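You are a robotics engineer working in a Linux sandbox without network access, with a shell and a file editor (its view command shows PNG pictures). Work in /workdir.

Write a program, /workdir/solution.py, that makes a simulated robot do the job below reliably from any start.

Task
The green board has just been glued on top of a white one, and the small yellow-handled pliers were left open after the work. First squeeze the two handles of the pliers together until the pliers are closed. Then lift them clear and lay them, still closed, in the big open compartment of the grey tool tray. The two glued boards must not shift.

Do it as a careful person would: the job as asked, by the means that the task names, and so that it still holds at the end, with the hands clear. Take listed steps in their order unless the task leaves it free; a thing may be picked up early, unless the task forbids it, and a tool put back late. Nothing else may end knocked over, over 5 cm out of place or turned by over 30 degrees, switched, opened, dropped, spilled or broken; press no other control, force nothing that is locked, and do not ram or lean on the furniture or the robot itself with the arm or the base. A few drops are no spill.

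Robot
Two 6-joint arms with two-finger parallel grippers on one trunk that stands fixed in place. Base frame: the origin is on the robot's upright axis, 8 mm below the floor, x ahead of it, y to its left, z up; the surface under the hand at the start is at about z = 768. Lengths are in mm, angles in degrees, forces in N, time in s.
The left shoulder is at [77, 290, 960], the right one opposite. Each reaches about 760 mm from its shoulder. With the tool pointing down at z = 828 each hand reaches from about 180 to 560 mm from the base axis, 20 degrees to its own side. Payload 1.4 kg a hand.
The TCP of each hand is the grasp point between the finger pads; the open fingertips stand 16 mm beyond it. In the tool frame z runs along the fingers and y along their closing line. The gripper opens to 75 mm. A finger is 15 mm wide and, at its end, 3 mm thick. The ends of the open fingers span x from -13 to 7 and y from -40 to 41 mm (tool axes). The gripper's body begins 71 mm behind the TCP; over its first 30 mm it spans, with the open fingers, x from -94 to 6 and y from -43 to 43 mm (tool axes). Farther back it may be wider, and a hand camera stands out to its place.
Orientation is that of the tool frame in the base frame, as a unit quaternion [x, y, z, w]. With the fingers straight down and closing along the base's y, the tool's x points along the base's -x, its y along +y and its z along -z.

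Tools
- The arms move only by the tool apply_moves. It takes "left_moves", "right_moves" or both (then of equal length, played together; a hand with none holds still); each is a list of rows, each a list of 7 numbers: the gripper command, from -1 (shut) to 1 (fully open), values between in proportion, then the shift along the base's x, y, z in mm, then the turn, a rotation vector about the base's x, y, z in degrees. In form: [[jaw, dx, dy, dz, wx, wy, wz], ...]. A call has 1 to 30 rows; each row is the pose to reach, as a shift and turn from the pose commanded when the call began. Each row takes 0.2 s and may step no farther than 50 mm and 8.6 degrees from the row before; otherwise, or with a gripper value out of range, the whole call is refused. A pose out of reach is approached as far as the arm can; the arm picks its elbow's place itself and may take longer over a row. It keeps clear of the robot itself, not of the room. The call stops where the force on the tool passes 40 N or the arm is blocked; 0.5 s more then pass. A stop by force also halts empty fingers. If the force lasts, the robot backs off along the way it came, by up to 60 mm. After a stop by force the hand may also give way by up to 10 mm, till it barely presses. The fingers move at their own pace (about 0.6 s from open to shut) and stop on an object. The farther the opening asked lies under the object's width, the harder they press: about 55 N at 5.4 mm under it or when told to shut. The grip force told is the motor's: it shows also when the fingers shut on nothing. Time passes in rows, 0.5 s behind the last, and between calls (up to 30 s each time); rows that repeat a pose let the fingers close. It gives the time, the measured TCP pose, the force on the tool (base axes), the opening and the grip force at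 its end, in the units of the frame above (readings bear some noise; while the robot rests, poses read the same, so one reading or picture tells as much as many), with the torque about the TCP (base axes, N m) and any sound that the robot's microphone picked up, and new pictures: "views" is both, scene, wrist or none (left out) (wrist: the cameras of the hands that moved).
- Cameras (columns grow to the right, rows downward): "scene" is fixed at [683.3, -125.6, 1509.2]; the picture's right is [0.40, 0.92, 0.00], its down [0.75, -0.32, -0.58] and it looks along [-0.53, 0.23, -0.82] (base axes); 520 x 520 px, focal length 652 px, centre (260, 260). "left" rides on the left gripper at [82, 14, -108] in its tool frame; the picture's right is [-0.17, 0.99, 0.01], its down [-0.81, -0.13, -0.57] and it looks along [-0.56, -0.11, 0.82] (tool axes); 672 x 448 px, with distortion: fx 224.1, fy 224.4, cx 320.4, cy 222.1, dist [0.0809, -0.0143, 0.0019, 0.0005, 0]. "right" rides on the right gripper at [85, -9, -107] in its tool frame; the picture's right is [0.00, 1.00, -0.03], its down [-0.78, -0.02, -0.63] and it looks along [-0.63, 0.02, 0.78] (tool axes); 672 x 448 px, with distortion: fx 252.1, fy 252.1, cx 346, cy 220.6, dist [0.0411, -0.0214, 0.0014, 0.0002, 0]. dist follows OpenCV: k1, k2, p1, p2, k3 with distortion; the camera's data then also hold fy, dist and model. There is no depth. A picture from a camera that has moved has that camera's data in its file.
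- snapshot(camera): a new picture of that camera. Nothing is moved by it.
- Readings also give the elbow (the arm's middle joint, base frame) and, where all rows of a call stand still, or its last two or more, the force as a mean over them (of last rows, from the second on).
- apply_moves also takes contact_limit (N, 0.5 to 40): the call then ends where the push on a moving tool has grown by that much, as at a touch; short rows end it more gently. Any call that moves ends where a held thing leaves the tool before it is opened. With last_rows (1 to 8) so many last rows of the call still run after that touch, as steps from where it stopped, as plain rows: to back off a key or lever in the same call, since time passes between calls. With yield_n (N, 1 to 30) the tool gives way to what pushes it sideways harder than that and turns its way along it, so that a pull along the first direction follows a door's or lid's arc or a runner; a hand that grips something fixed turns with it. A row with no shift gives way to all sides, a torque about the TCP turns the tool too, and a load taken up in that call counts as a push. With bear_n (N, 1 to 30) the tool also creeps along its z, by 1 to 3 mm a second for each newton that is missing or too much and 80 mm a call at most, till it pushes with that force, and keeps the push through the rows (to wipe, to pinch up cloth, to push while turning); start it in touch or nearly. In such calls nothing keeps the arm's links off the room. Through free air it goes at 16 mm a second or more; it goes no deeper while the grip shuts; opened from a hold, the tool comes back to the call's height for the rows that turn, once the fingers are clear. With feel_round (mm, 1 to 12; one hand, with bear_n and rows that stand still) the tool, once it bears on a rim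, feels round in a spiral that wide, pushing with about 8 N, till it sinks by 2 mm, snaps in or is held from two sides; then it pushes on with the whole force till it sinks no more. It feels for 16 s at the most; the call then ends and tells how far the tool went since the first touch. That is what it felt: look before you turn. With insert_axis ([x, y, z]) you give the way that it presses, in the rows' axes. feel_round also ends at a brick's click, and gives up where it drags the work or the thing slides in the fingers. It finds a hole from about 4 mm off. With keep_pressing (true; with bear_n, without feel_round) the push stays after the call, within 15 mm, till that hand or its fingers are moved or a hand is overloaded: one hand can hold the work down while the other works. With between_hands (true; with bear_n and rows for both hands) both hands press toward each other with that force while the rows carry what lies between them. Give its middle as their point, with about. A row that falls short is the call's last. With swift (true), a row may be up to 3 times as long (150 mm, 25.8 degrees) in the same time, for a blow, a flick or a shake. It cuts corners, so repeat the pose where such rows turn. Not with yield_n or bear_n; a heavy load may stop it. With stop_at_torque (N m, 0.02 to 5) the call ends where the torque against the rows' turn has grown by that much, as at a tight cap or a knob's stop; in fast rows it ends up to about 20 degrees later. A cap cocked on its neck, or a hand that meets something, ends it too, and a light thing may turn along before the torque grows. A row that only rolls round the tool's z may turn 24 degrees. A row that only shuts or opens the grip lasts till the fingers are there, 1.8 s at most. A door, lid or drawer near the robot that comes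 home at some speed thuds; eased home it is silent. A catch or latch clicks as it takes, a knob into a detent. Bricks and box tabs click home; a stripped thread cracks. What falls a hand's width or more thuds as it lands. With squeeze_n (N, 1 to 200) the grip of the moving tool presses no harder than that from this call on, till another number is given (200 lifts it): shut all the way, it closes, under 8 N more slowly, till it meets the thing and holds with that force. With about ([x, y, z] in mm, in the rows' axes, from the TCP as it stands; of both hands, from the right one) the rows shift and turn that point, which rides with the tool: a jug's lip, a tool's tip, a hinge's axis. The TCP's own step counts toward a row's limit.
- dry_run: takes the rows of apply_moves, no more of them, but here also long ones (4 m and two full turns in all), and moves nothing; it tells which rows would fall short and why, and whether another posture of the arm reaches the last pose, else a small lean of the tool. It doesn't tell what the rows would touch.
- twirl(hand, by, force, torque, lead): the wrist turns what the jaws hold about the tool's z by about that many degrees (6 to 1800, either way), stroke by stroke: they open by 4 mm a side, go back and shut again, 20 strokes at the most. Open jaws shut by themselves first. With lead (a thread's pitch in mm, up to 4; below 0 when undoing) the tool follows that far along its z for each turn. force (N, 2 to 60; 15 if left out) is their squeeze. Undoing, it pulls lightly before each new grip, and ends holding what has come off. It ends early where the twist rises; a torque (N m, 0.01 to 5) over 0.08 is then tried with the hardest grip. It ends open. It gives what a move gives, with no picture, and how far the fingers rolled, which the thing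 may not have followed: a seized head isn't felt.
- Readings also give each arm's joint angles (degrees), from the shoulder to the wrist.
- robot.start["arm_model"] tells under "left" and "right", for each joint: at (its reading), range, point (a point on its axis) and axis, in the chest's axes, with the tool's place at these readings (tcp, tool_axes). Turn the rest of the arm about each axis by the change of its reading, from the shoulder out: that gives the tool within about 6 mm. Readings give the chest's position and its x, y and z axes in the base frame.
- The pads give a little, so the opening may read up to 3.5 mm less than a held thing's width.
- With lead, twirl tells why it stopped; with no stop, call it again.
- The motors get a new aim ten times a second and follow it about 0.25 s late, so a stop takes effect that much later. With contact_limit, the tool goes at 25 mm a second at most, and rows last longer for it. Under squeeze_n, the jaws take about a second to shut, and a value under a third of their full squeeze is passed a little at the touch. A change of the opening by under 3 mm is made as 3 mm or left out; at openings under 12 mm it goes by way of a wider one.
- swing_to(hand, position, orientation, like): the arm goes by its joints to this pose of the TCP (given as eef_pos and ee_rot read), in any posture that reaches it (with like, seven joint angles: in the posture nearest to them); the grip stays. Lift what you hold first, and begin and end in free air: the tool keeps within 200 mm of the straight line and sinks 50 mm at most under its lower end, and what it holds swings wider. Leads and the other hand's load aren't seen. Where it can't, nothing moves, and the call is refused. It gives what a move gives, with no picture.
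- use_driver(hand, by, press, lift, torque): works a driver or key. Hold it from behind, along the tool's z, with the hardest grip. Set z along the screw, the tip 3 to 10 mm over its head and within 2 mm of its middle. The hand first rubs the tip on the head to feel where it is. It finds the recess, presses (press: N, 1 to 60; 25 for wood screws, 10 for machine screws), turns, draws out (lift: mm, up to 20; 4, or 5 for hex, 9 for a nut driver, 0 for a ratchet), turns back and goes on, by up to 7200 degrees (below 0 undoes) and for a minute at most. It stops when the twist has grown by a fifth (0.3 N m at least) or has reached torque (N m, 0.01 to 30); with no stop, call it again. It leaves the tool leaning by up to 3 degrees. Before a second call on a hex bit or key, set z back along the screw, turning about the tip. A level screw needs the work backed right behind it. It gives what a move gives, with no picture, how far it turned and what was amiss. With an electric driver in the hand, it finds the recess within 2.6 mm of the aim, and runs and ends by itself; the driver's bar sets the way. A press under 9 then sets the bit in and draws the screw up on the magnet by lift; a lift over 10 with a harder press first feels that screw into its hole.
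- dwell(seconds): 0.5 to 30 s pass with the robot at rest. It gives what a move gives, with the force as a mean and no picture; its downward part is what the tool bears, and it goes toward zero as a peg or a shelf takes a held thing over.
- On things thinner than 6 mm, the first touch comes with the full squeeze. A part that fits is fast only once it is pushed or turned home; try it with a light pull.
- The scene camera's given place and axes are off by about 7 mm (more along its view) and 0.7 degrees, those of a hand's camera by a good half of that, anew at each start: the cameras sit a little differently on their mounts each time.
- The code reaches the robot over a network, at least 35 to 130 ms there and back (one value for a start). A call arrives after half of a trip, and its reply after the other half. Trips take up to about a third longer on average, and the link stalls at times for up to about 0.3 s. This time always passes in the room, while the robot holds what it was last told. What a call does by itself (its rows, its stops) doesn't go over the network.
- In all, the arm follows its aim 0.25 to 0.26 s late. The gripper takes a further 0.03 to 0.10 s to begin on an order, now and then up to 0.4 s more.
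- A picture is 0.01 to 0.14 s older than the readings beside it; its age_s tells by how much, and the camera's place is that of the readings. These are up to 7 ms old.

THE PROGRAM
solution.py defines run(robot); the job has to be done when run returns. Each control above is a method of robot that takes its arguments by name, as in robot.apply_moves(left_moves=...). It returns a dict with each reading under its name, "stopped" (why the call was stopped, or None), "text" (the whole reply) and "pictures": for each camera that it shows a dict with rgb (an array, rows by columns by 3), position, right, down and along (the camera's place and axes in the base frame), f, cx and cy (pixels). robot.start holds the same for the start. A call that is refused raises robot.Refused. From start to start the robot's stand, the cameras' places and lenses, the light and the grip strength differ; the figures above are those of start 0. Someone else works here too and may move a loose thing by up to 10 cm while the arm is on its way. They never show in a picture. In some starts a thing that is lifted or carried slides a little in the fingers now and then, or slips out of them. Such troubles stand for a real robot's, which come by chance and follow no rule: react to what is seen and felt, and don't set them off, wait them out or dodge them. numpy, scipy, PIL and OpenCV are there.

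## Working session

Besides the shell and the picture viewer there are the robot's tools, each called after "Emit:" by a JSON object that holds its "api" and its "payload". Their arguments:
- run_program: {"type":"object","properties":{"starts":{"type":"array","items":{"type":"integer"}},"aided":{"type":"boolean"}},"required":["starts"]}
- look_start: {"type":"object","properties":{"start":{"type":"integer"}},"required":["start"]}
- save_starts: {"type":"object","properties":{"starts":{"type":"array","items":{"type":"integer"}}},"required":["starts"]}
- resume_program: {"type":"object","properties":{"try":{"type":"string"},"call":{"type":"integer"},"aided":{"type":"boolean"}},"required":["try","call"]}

Start 0 reads:
time_s: 0.0
left_eef_pos: [305.5, 127.8, 1000.2]
left_ee_rot: [0.001, 1.0, 0.002, -0.008]
left_wrist_force: [0.1, 0.3, 0.0]
left_torque: [-0.02, -0.02, 0.01]
left_opening: 75.0
left_grasp_force: 0.0
left_joint angles: [30.6, 15.3, 0.0, 82.8, 82.8, 89.7, 30.5]
left_elbow: [137.0, 254.0, 1215.0]
right_eef_pos: [292.5, -159.9, 1006.8]
right_ee_rot: [0.001, 1.0, 0.004, 0.0]
right_wrist_force: [0.6, -0.7, -0.2]
right_torque: [0.03, -0.01, -0.05]
right_opening: 75.0
right_grasp_force: 0.2
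right_joint angles: [26.6, 8.3, 0.0, 89.5, 81.9, 89.6, 26.7]
right_elbow: [112.0, -274.1, 1220.9]
chest position: [0.0, 0.0, 960.0]
chest axes: [[1.0, 0.0, 0.0], [0.0, 1.0, 0.0], [0.0, 0.0, 1.0]]
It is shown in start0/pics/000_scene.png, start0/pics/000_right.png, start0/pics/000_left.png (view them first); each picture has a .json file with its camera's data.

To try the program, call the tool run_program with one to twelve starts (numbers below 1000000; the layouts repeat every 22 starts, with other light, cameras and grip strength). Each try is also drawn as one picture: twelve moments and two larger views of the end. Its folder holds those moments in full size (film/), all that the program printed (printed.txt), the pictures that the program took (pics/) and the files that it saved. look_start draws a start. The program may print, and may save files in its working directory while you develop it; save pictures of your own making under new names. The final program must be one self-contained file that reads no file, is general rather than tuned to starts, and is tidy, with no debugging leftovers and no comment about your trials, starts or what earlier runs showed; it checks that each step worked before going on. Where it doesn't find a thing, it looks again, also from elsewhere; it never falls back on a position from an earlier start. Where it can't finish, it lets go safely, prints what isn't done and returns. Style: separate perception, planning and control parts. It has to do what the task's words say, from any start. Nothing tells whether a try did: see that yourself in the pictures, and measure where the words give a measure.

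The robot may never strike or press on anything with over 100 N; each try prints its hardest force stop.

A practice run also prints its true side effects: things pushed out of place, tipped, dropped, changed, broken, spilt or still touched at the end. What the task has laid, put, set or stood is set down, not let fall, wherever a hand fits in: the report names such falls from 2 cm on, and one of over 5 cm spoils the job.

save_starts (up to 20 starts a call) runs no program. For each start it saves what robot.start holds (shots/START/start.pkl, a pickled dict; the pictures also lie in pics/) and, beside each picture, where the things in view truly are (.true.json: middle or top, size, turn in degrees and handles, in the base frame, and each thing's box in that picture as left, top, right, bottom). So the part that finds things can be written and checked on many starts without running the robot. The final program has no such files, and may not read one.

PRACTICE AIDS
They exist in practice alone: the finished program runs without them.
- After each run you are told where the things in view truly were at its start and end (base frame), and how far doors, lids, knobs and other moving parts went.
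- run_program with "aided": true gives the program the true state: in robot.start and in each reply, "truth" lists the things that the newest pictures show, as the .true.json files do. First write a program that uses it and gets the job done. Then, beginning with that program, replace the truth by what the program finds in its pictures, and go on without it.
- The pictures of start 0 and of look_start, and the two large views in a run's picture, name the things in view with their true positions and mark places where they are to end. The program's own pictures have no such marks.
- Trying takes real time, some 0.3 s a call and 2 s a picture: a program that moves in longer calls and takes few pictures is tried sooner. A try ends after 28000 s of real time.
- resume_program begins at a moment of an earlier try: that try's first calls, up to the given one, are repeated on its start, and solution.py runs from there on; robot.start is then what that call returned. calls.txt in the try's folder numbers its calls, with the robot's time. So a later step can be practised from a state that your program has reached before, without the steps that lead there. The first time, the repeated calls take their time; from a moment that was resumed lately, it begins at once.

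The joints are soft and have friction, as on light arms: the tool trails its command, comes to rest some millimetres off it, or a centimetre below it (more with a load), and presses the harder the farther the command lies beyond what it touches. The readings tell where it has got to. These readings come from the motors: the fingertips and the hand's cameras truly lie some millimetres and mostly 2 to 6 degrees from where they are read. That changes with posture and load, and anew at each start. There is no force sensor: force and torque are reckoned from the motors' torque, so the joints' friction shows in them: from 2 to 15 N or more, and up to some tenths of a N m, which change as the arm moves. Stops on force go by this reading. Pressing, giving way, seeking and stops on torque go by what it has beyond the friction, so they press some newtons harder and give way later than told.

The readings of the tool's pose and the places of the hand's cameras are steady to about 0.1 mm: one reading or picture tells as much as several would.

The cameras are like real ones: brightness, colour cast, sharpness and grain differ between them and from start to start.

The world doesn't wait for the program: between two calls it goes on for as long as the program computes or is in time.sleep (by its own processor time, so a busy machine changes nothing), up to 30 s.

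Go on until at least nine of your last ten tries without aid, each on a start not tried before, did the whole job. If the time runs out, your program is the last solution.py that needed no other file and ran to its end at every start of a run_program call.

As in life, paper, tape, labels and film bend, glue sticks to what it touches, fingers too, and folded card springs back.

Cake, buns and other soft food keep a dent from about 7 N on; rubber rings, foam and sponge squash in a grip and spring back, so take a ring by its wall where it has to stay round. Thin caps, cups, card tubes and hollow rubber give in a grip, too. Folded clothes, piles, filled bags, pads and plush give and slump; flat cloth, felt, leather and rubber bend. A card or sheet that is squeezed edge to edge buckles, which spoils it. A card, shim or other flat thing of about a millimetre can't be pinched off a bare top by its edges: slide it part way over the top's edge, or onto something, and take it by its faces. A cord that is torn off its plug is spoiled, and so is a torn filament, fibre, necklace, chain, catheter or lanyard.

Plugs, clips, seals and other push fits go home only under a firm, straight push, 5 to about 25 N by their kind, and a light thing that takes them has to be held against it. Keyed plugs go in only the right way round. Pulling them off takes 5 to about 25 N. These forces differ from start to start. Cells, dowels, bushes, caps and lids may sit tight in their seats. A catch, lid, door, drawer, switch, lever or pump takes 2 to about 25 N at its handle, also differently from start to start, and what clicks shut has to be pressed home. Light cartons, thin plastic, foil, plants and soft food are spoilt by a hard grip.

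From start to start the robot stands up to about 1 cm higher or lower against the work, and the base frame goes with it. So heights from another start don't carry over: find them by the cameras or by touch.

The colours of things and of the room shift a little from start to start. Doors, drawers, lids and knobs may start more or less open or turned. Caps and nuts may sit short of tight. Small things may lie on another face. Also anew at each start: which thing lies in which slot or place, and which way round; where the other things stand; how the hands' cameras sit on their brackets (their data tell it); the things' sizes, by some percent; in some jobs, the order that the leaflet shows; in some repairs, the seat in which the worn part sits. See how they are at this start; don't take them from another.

```bash
cd /workdir && ls -laR . | head -50 && cat start0/pics/*.json && nproc && free -g && python3 -c "import cv2, scipy, numpy; print(cv2.__version__, scipy.__version__, numpy.__version__)"
```

```text
.:
total 16
drwxr-xr-x  4 agent agent 4096 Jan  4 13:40 .
drwxr-xr-x 22 root  root  4096 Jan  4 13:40 ..
drwxr-xr-x  2 agent agent 4096 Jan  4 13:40 pics
drwxr-xr-x  3 agent agent 4096 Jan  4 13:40 start0

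./pics:
total 8
drwxr-xr-x 2 agent agent 4096 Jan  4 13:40 .
drwxr-xr-x 4 agent agent 4096 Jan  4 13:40 ..

./start0:
total 12
drwxr-xr-x 3 agent agent 4096 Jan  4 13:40 .
drwxr-xr-x 4 agent agent 4096 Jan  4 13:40 ..
drwxr-xr-x 2 agent agent 4096 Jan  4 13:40 pics

./start0/pics:
total 1184
drwxr-xr-x 2 agent agent   4096 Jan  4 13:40 .
drwxr-xr-x 3 agent agent   4096 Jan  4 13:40 ..
-rw-r--r-- 1 agent agent    275 Jan  1  1970 000_left.json
-rw-r--r-- 1 agent agent 403675 Jan  1  1970 000_left.png
-rw-r--r-- 1 agent agent    275 Jan  1  1970 000_right.json
-rw-r--r-- 1 agent agent 366827 Jan  1  1970 000_right.png
-rw-r--r-- 1 agent agent    196 Jan  1  1970 000_scene.json
-rw-r--r-- 1 agent agent 417166 Jan  1  1970 000_scene.png
{"position": [225.0, 141.2, 1108.1], "right": [0.1682, 0.9857, -0.0112], "down": [0.818, -0.1333, 0.5595], "along": [0.5501, -0.1033, -0.8287], "f": 224.1, "cx": 320.4, "cy": 222.1, "fy": 224.4, "dist": [0.0809, -0.0143, 0.0019, 0.0005, 0], "model": "radial", "age_s": 0.048}{"position": [208.8, -169.6, 1113.7], "right": [0.0059, 0.9992, 0.0413], "down": [0.7789, -0.0304, 0.6264], "along": [0.6272, 0.0284, -0.7785], "f": 252.1, "cx": 346.0, "cy": 220.6, "fy": 252.1, "dist": [0.0411, -0.0214, 0.0014, 0.0002, 0], "model": "radial", "age_s": 0.039}{"position": [683.3, -125.6, 1509.2], "right": [0.3978, 0.9175, 0.0], "down": [0.7491, -0.3248, -0.5774], "along": [-0.5298, 0.2297, -0.8165], "f": 652.2, "cx": 260.0, "cy": 260.0, "age_s": 0.068}2
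               total        used        free      shared  buff/cache   available
Mem:               3           0           3           0           0           3
Swap:              0           0           0
4.12.0 1.16.1 2.3.5
```

View /workdir/start0/pics/000_scene.png

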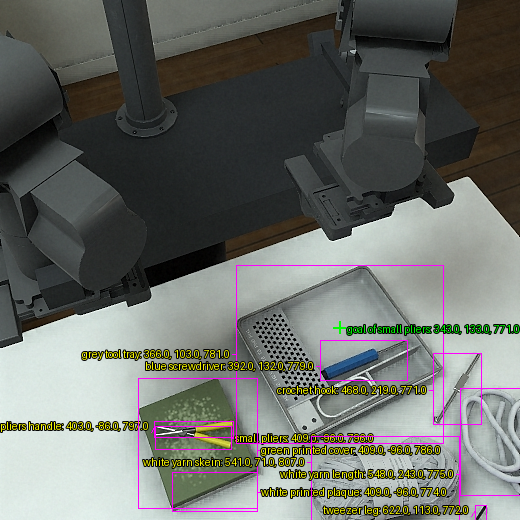

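View /workdir/start0/pics/000_right.png

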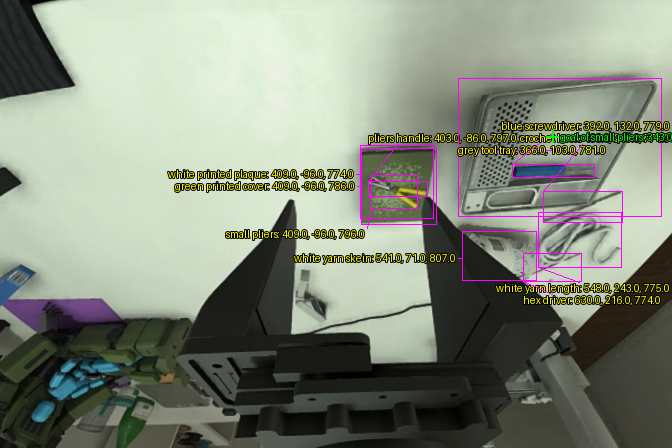

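View /workdir/start0/pics/000_left.png

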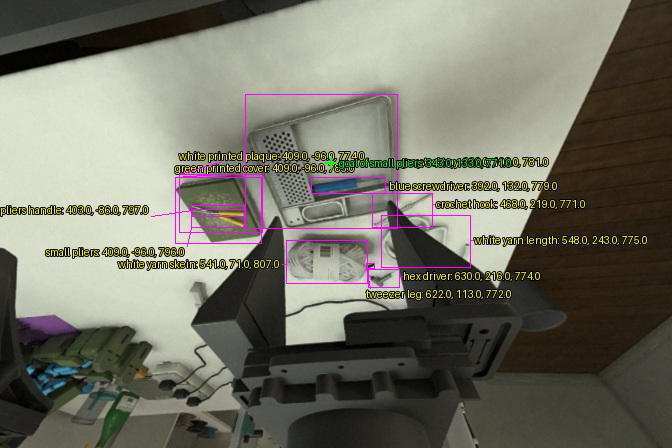

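Emit:
{"api": "save_starts", "payload": {"starts": [0,1,2,3,4,5,6,7,8,9,10,11,12,13,14,15,16,17,18,19]}}

```text
shots/0: start.pkl, pics/000_scene.true.json, pics/000_right.true.json, pics/000_left.true.json
shots/1: start.pkl, pics/000_scene.true.json, pics/000_right.true.json, pics/000_left.true.json
shots/2: start.pkl, pics/000_scene.true.json, pics/000_right.true.json, pics/000_left.true.json
shots/3: start.pkl, pics/000_scene.true.json, pics/000_right.true.json, pics/000_left.true.json
shots/4: start.pkl, pics/000_scene.true.json, pics/000_right.true.json, pics/000_left.true.json
shots/5: start.pkl, pics/000_scene.true.json, pics/000_right.true.json, pics/000_left.true.json
shots/6: start.pkl, pics/000_scene.true.json, pics/000_right.true.json, pics/000_left.true.json
shots/7: start.pkl, pics/000_scene.true.json, pics/000_right.true.json, pics/000_left.true.json
shots/8: start.pkl, pics/000_scene.true.json, pics/000_right.true.json, pics/000_left.true.json
shots/9: start.pkl, pics/000_scene.true.json, pics/000_right.true.json, pics/000_left.true.json
shots/10: start.pkl, pics/000_scene.true.json, pics/000_right.true.json, pics/000_left.true.json
shots/11: start.pkl, pics/000_scene.true.json, pics/000_right.true.json, pics/000_left.true.json
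shots/12: start.pkl, pics/000_scene.true.json, pics/000_right.true.json, pics/000_left.true.json
shots/13: start.pkl, pics/000_scene.true.json, pics/000_right.true.json, pics/000_left.true.json
shots/14: start.pkl, pics/000_scene.true.json, pics/000_right.true.json, pics/000_left.true.json
shots/15: start.pkl, pics/000_scene.true.json, pics/000_right.true.json, pics/000_left.true.json
shots/16: start.pkl, pics/000_scene.true.json, pics/000_right.true.json, pics/000_left.true.json
shots/17: start.pkl, pics/000_scene.true.json, pics/000_right.true.json, pics/000_left.true.json
shots/18: start.pkl, pics/000_scene.true.json, pics/000_right.true.json, pics/000_left.true.json
shots/19: start.pkl, pics/000_scene.true.json, pics/000_right.true.json, pics/000_left.true.json
```

Emit:
{"api": "save_starts", "payload": {"starts": [20,21,22,23,24,25,26,27,28,29,30,31,32,33,34,35,36,37,38,39]}}

```text
shots/20: start.pkl, pics/000_scene.true.json, pics/000_right.true.json, pics/000_left.true.json
shots/21: start.pkl, pics/000_scene.true.json, pics/000_right.true.json, pics/000_left.true.json
shots/22: start.pkl, pics/000_scene.true.json, pics/000_right.true.json, pics/000_left.true.json
shots/23: start.pkl, pics/000_scene.true.json, pics/000_right.true.json, pics/000_left.true.json
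shots/24: start.pkl, pics/000_scene.true.json, pics/000_right.true.json, pics/000_left.true.json
shots/25: start.pkl, pics/000_scene.true.json, pics/000_right.true.json, pics/000_left.true.json
shots/26: start.pkl, pics/000_scene.true.json, pics/000_right.true.json, pics/000_left.true.json
shots/27: start.pkl, pics/000_scene.true.json, pics/000_right.true.json, pics/000_left.true.json
shots/28: start.pkl, pics/000_scene.true.json, pics/000_right.true.json, pics/000_left.true.json
shots/29: start.pkl, pics/000_scene.true.json, pics/000_right.true.json, pics/000_left.true.json
shots/30: start.pkl, pics/000_scene.true.json, pics/000_right.true.json, pics/000_left.true.json
shots/31: start.pkl, pics/000_scene.true.json, pics/000_right.true.json, pics/000_left.true.json
shots/32: start.pkl, pics/000_scene.true.json, pics/000_right.true.json, pics/000_left.true.json
shots/33: start.pkl, pics/000_scene.true.json, pics/000_right.true.json, pics/000_left.true.json
shots/34: start.pkl, pics/000_scene.true.json, pics/000_right.true.json, pics/000_left.true.json
shots/35: start.pkl, pics/000_scene.true.json, pics/000_right.true.json, pics/000_left.true.json
shots/36: start.pkl, pics/000_scene.true.json, pics/000_right.true.json, pics/000_left.true.json
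shots/37: start.pkl, pics/000_scene.true.json, pics/000_right.true.json, pics/000_left.true.json
shots/38: start.pkl, pics/000_scene.true.json, pics/000_right.true.json, pics/000_left.true.json
shots/39: start.pkl, pics/000_scene.true.json, pics/000_right.true.json, pics/000_left.true.json
```

```bash
cd /workdir && ls shots/0 shots/0/pics && cat shots/0/pics/000_scene.true.json && python3 -c "
import pickle
d=pickle.load(open('shots/0/start.pkl','rb'))
for k,v in d.items():
    if k=='pictures':
        for c,p in v.items():
            print(c,{kk:(vv if kk!='rgb' else vv.shape) for kk,vv in p.items()})
    else: print(k,v)
"
```

```text
shots/0:
pics
start.pkl

shots/0/pics:
000_left.json
000_left.png
000_left.true.json
000_right.json
000_right.png
000_right.true.json
000_scene.json
000_scene.png
000_scene.true.json
{"time_s": 0.0, "things": [{"name": "small pliers", "centre": [409.0, -96.0, 796.0], "size": [63.0, 77.0, 11.0], "yaw": -180.0, "tilt": 0, "foot_top_z": [791.0, 802.0], "box": [155, 426, 231, 449]}, {"name": "pliers handle", "centre": [403.0, -86.0, 797.0], "moves": "turns", "axis": [0.0, 0.0, 1.0], "pivot": [398.0, -107.0, 797.0], "now": -0.0, "shut_open": [-16.0, 3.0], "box": [154, 421, 233, 437]}, {"name": "grey tool tray", "top": [343.0, 133.0, 771.0], "size": [116.0, 116.0], "yaw": -176.0}, {"name": "green printed cover", "centre": [409.0, -96.0, 786.0], "size": [120.0, 100.0, 12.0], "yaw": -180.0, "tilt": 0, "foot_top_z": [780.0, 792.0], "box": [138, 378, 257, 508]}, {"name": "white printed plaque", "centre": [409.0, -96.0, 774.0], "size": [120.0, 100.0, 12.0], "yaw": -180.0, "tilt": 0, "foot_top_z": [768.0, 780.0], "box": [172, 472, 257, 511]}, {"name": "grey tool tray", "centre": [366.0, 103.0, 781.0], "size": [177.0, 198.0, 24.0], "yaw": -176.0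, "tilt": 0, "foot_top_z": [768.0, 793.0], "box": [236, 265, 443, 443]}, {"name": "blue screwdriver", "centre": [392.0, 132.0, 779.0], "size": [14.0, 120.0, 14.0], "yaw": -180.0, "tilt": 0, "foot_top_z": [772.0, 786.0], "box": [320, 340, 407, 380]}, {"name": "crochet hook", "centre": [468.0, 219.0, 771.0], "size": [60.0, 101.0, 5.0], "yaw": -180.0, "tilt": 0, "foot_top_z": [768.0, 773.0], "box": [433, 353, 481, 424]}, {"name": "white yarn skein", "centre": [541.0, 71.0, 807.0], "size": [81.0, 153.0, 77.0], "yaw": -11.0, "tilt": 0, "foot_top_z": [768.0, 845.0], "box": [311, 436, 459, 520]}, {"name": "white yarn length", "centre": [548.0, 243.0, 775.0], "corners": [[491.0, 210.0, 779.0], [612.0, 218.0, 772.0], [611.0, 340.0, 772.0], [519.0, 298.0, 773.0]], "top_z": 782.0, "box": [460, 388, 520, 495]}, {"name": "tweezer leg", "centre": [622.0, 113.0, 772.0], "moves": "turns", "axis": [0.03, -0.05, 1.0], "pivot": [607.0, 151.0, 774.0], "now": -0.0, "shut_open": [0.0, 6.0], "box": [475, 505, 486, 520]}, {"name": "hex driver", "centre": [630.0, 216.0, 774.0], "size": [97.0, 130.0, 12.0], "yaw": -180.0, "tilt": 0, "foot_top_z": [768.0, 780.0]}]}stopped None
text time_s: 0.0
left_eef_pos: [305.5, 127.8, 1000.2]
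left_ee_rot: [0.001, 1.0, 0.002, -0.008]
left_wrist_force: [0.1, 0.3, 0.0]
left_torque: [-0.02, -0.02, 0.01]
left_opening: 75.0
left_grasp_force: 0.0
left_joint angles: [30.6, 15.3, 0.0, 82.8, 82.8, 89.7, 30.5]
left_elbow: [137.0, 254.0, 1215.0]
right_eef_pos: [292.5, -159.9, 1006.8]
right_ee_rot: [0.001, 1.0, 0.004, 0.0]
right_wrist_force: [0.6, -0.7, -0.2]
right_torque: [0.03, -0.01, -0.05]
right_opening: 75.0
right_grasp_force: 0.2
right_joint angles: [26.6, 8.3, 0.0, 89.5, 81.9, 89.6, 26.7]
right_elbow: [112.0, -274.1, 1220.9]
chest position: [0.0, 0.0, 960.0]
chest axes: [[1.0, 0.0, 0.0], [0.0, 1.0, 0.0], [0.0, 0.0, 1.0]]
time_s 0.0
left_eef_pos [305.5, 127.8, 1000.2]
left_ee_rot [0.001, 1.0, 0.002, -0.008]
left_wrist_force [0.1, 0.3, 0.0]
left_torque [-0.02, -0.02, 0.01]
left_opening 75.0
left_grasp_force 0.0
left_joint angles [30.6, 15.3, 0.0, 82.8, 82.8, 89.7, 30.5]
left_elbow [137.0, 254.0, 1215.0]
right_eef_pos [292.5, -159.9, 1006.8]
right_ee_rot [0.001, 1.0, 0.004, 0.0]
right_wrist_force [0.6, -0.7, -0.2]
right_torque [0.03, -0.01, -0.05]
right_opening 75.0
right_grasp_force 0.2
right_joint angles [26.6, 8.3, 0.0, 89.5, 81.9, 89.6, 26.7]
right_elbow [112.0, -274.1, 1220.9]
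chest position [0.0, 0.0, 960.0]
chest axes [[1.0, 0.0, 0.0], [0.0, 1.0, 0.0], [0.0, 0.0, 1.0]]
scene {'position': array([ 683.3, -125.6, 1509.2]), 'right': array([0.3978, 0.9175, 0.    ]), 'down': array([ 0.7491, -0.3248, -0.5774]), 'along': array([-0.5298,  0.2297, -0.8165]), 'f': 652.2, 'cx': 260.0, 'cy': 260.0, 'age_s': 0.068, 'rgb': (520, 520, 3)}
right {'position': array([ 208.8, -169.6, 1113.7]), 'right': array([0.0059, 0.9992, 0.0413]), 'down': array([ 0.7789, -0.0304,  0.6264]), 'along': array([ 0.6272,  0.0284, -0.7785]), 'f': 252.1, 'cx': 346.0, 'cy': 220.6, 'fy': 252.1, 'dist': array([ 0.0411, -0.0214,  0.0014,  0.0002,  0.    ]), 'model': 'radial', 'age_s': 0.039, 'rgb': (448, 672, 3)}
left {'position': array([ 225. ,  141.2, 1108.1]), 'right': array([ 0.1682,  0.9857, -0.0112]), 'down': array([ 0.818 , -0.1333,  0.5595]), 'along': array([ 0.5501, -0.1033, -0.8287]), 'f': 224.1, 'cx': 320.4, 'cy': 222.1, 'fy': 224.4, 'dist': array([ 0.0809, -0.0143,  0.0019,  0.0005,  0.    ]), 'model': 'radial', 'age_s': 0.048, 'rgb': (448, 672, 3)}
arm_model {'left': {'at': [30.63, 15.27, 0.0, 82.77, 82.81, 89.74, 30.48], 'range': [[-148.0, 173.0], [-88.0, 118.0], [0.0, 0.0], [2.0, 175.0], [-88.0, 88.0], [2.0, 178.0], [-118.0, 118.0]], 'point': [[60.0, 300.0, -40.9], [77.2, 289.8, 0.0], [77.2, 289.8, 0.0], [137.0, 254.4, 254.7], [353.0, 126.5, 279.8], [386.0, 106.9, 205.2], [351.5, 127.2, 170.5]], 'axis': [[0.0, 0.0, -1.0], [0.5096, 0.8604, 0.0], [0.0, 0.0, 0.0], [0.5096, 0.8604, 0.0], [0.5096, 0.8604, 0.0], [0.8603, -0.5095, -0.015], [0.0152, -0.0037, 0.9999]], 'slides': [False, False, False, False, False, False, False], 'tcp': [305.5, 127.8, 40.2], 'tool_axes': [[-0.9999, 0.0026, 0.0153], [0.0026, 1.0, 0.0036], [-0.0152, 0.0037, -0.9999]]}, 'right': {'at': [26.65, 8.34,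 0.0, 89.54, 81.92, 89.6, 26.71], 'range': [[-148.0, 173.0], [-88.0, 118.0], [0.0, 0.0], [2.0, 175.0], [-88.0, 88.0], [2.0, 178.0], [-118.0, 118.0]], 'point': [[60.0, -300.0, -40.9], [77.9, -291.0, 0.0], [77.9, -291.0, 0.0], [112.1, -273.8, 261.2], [336.3, -161.3, 287.1], [371.9, -143.5, 213.2], [336.6, -160.9, 177.8]], 'axis': [[0.0, 0.0, 1.0], [-0.4485, 0.8938, 0.0], [0.0, 0.0, 0.0], [-0.4485, 0.8938, 0.0], [-0.4485, 0.8938, 0.0], [-0.8938, -0.4485, -0.0036], [0.0001, 0.0078, -1.0]], 'slides': [False, False, False, False, False, False, False], 'tcp': [292.6, -159.9, 46.8], 'tool_axes': [[-1.0, 0.0011, -0.0001], [0.0011, 1.0, 0.0078], [0.0001, 0.0078, -1.0]]}}
```

```bash
cd /workdir && mkdir -p tmp && python3 -c "
import pickle, numpy as np, cv2
for n,rng in enumerate([range(0,12),range(12,24)]):
    ims=[]
    for s in rng:
        d=pickle.load(open(f'shots/{s}/start.pkl','rb'))
        im=d['pictures']['scene']['rgb'][:,:,::-1].copy()
        cv2.putText(im,str(s),(10,30),0,1,(0,0,255),2)
        ims.append(im)
    rows=[np.hstack(ims[i:i+4]) for i in range(0,12,4)]
    cv2.imwrite(f'tmp/sc{n}.png',np.vstack(rows))
"
```

```text
(no output)
```

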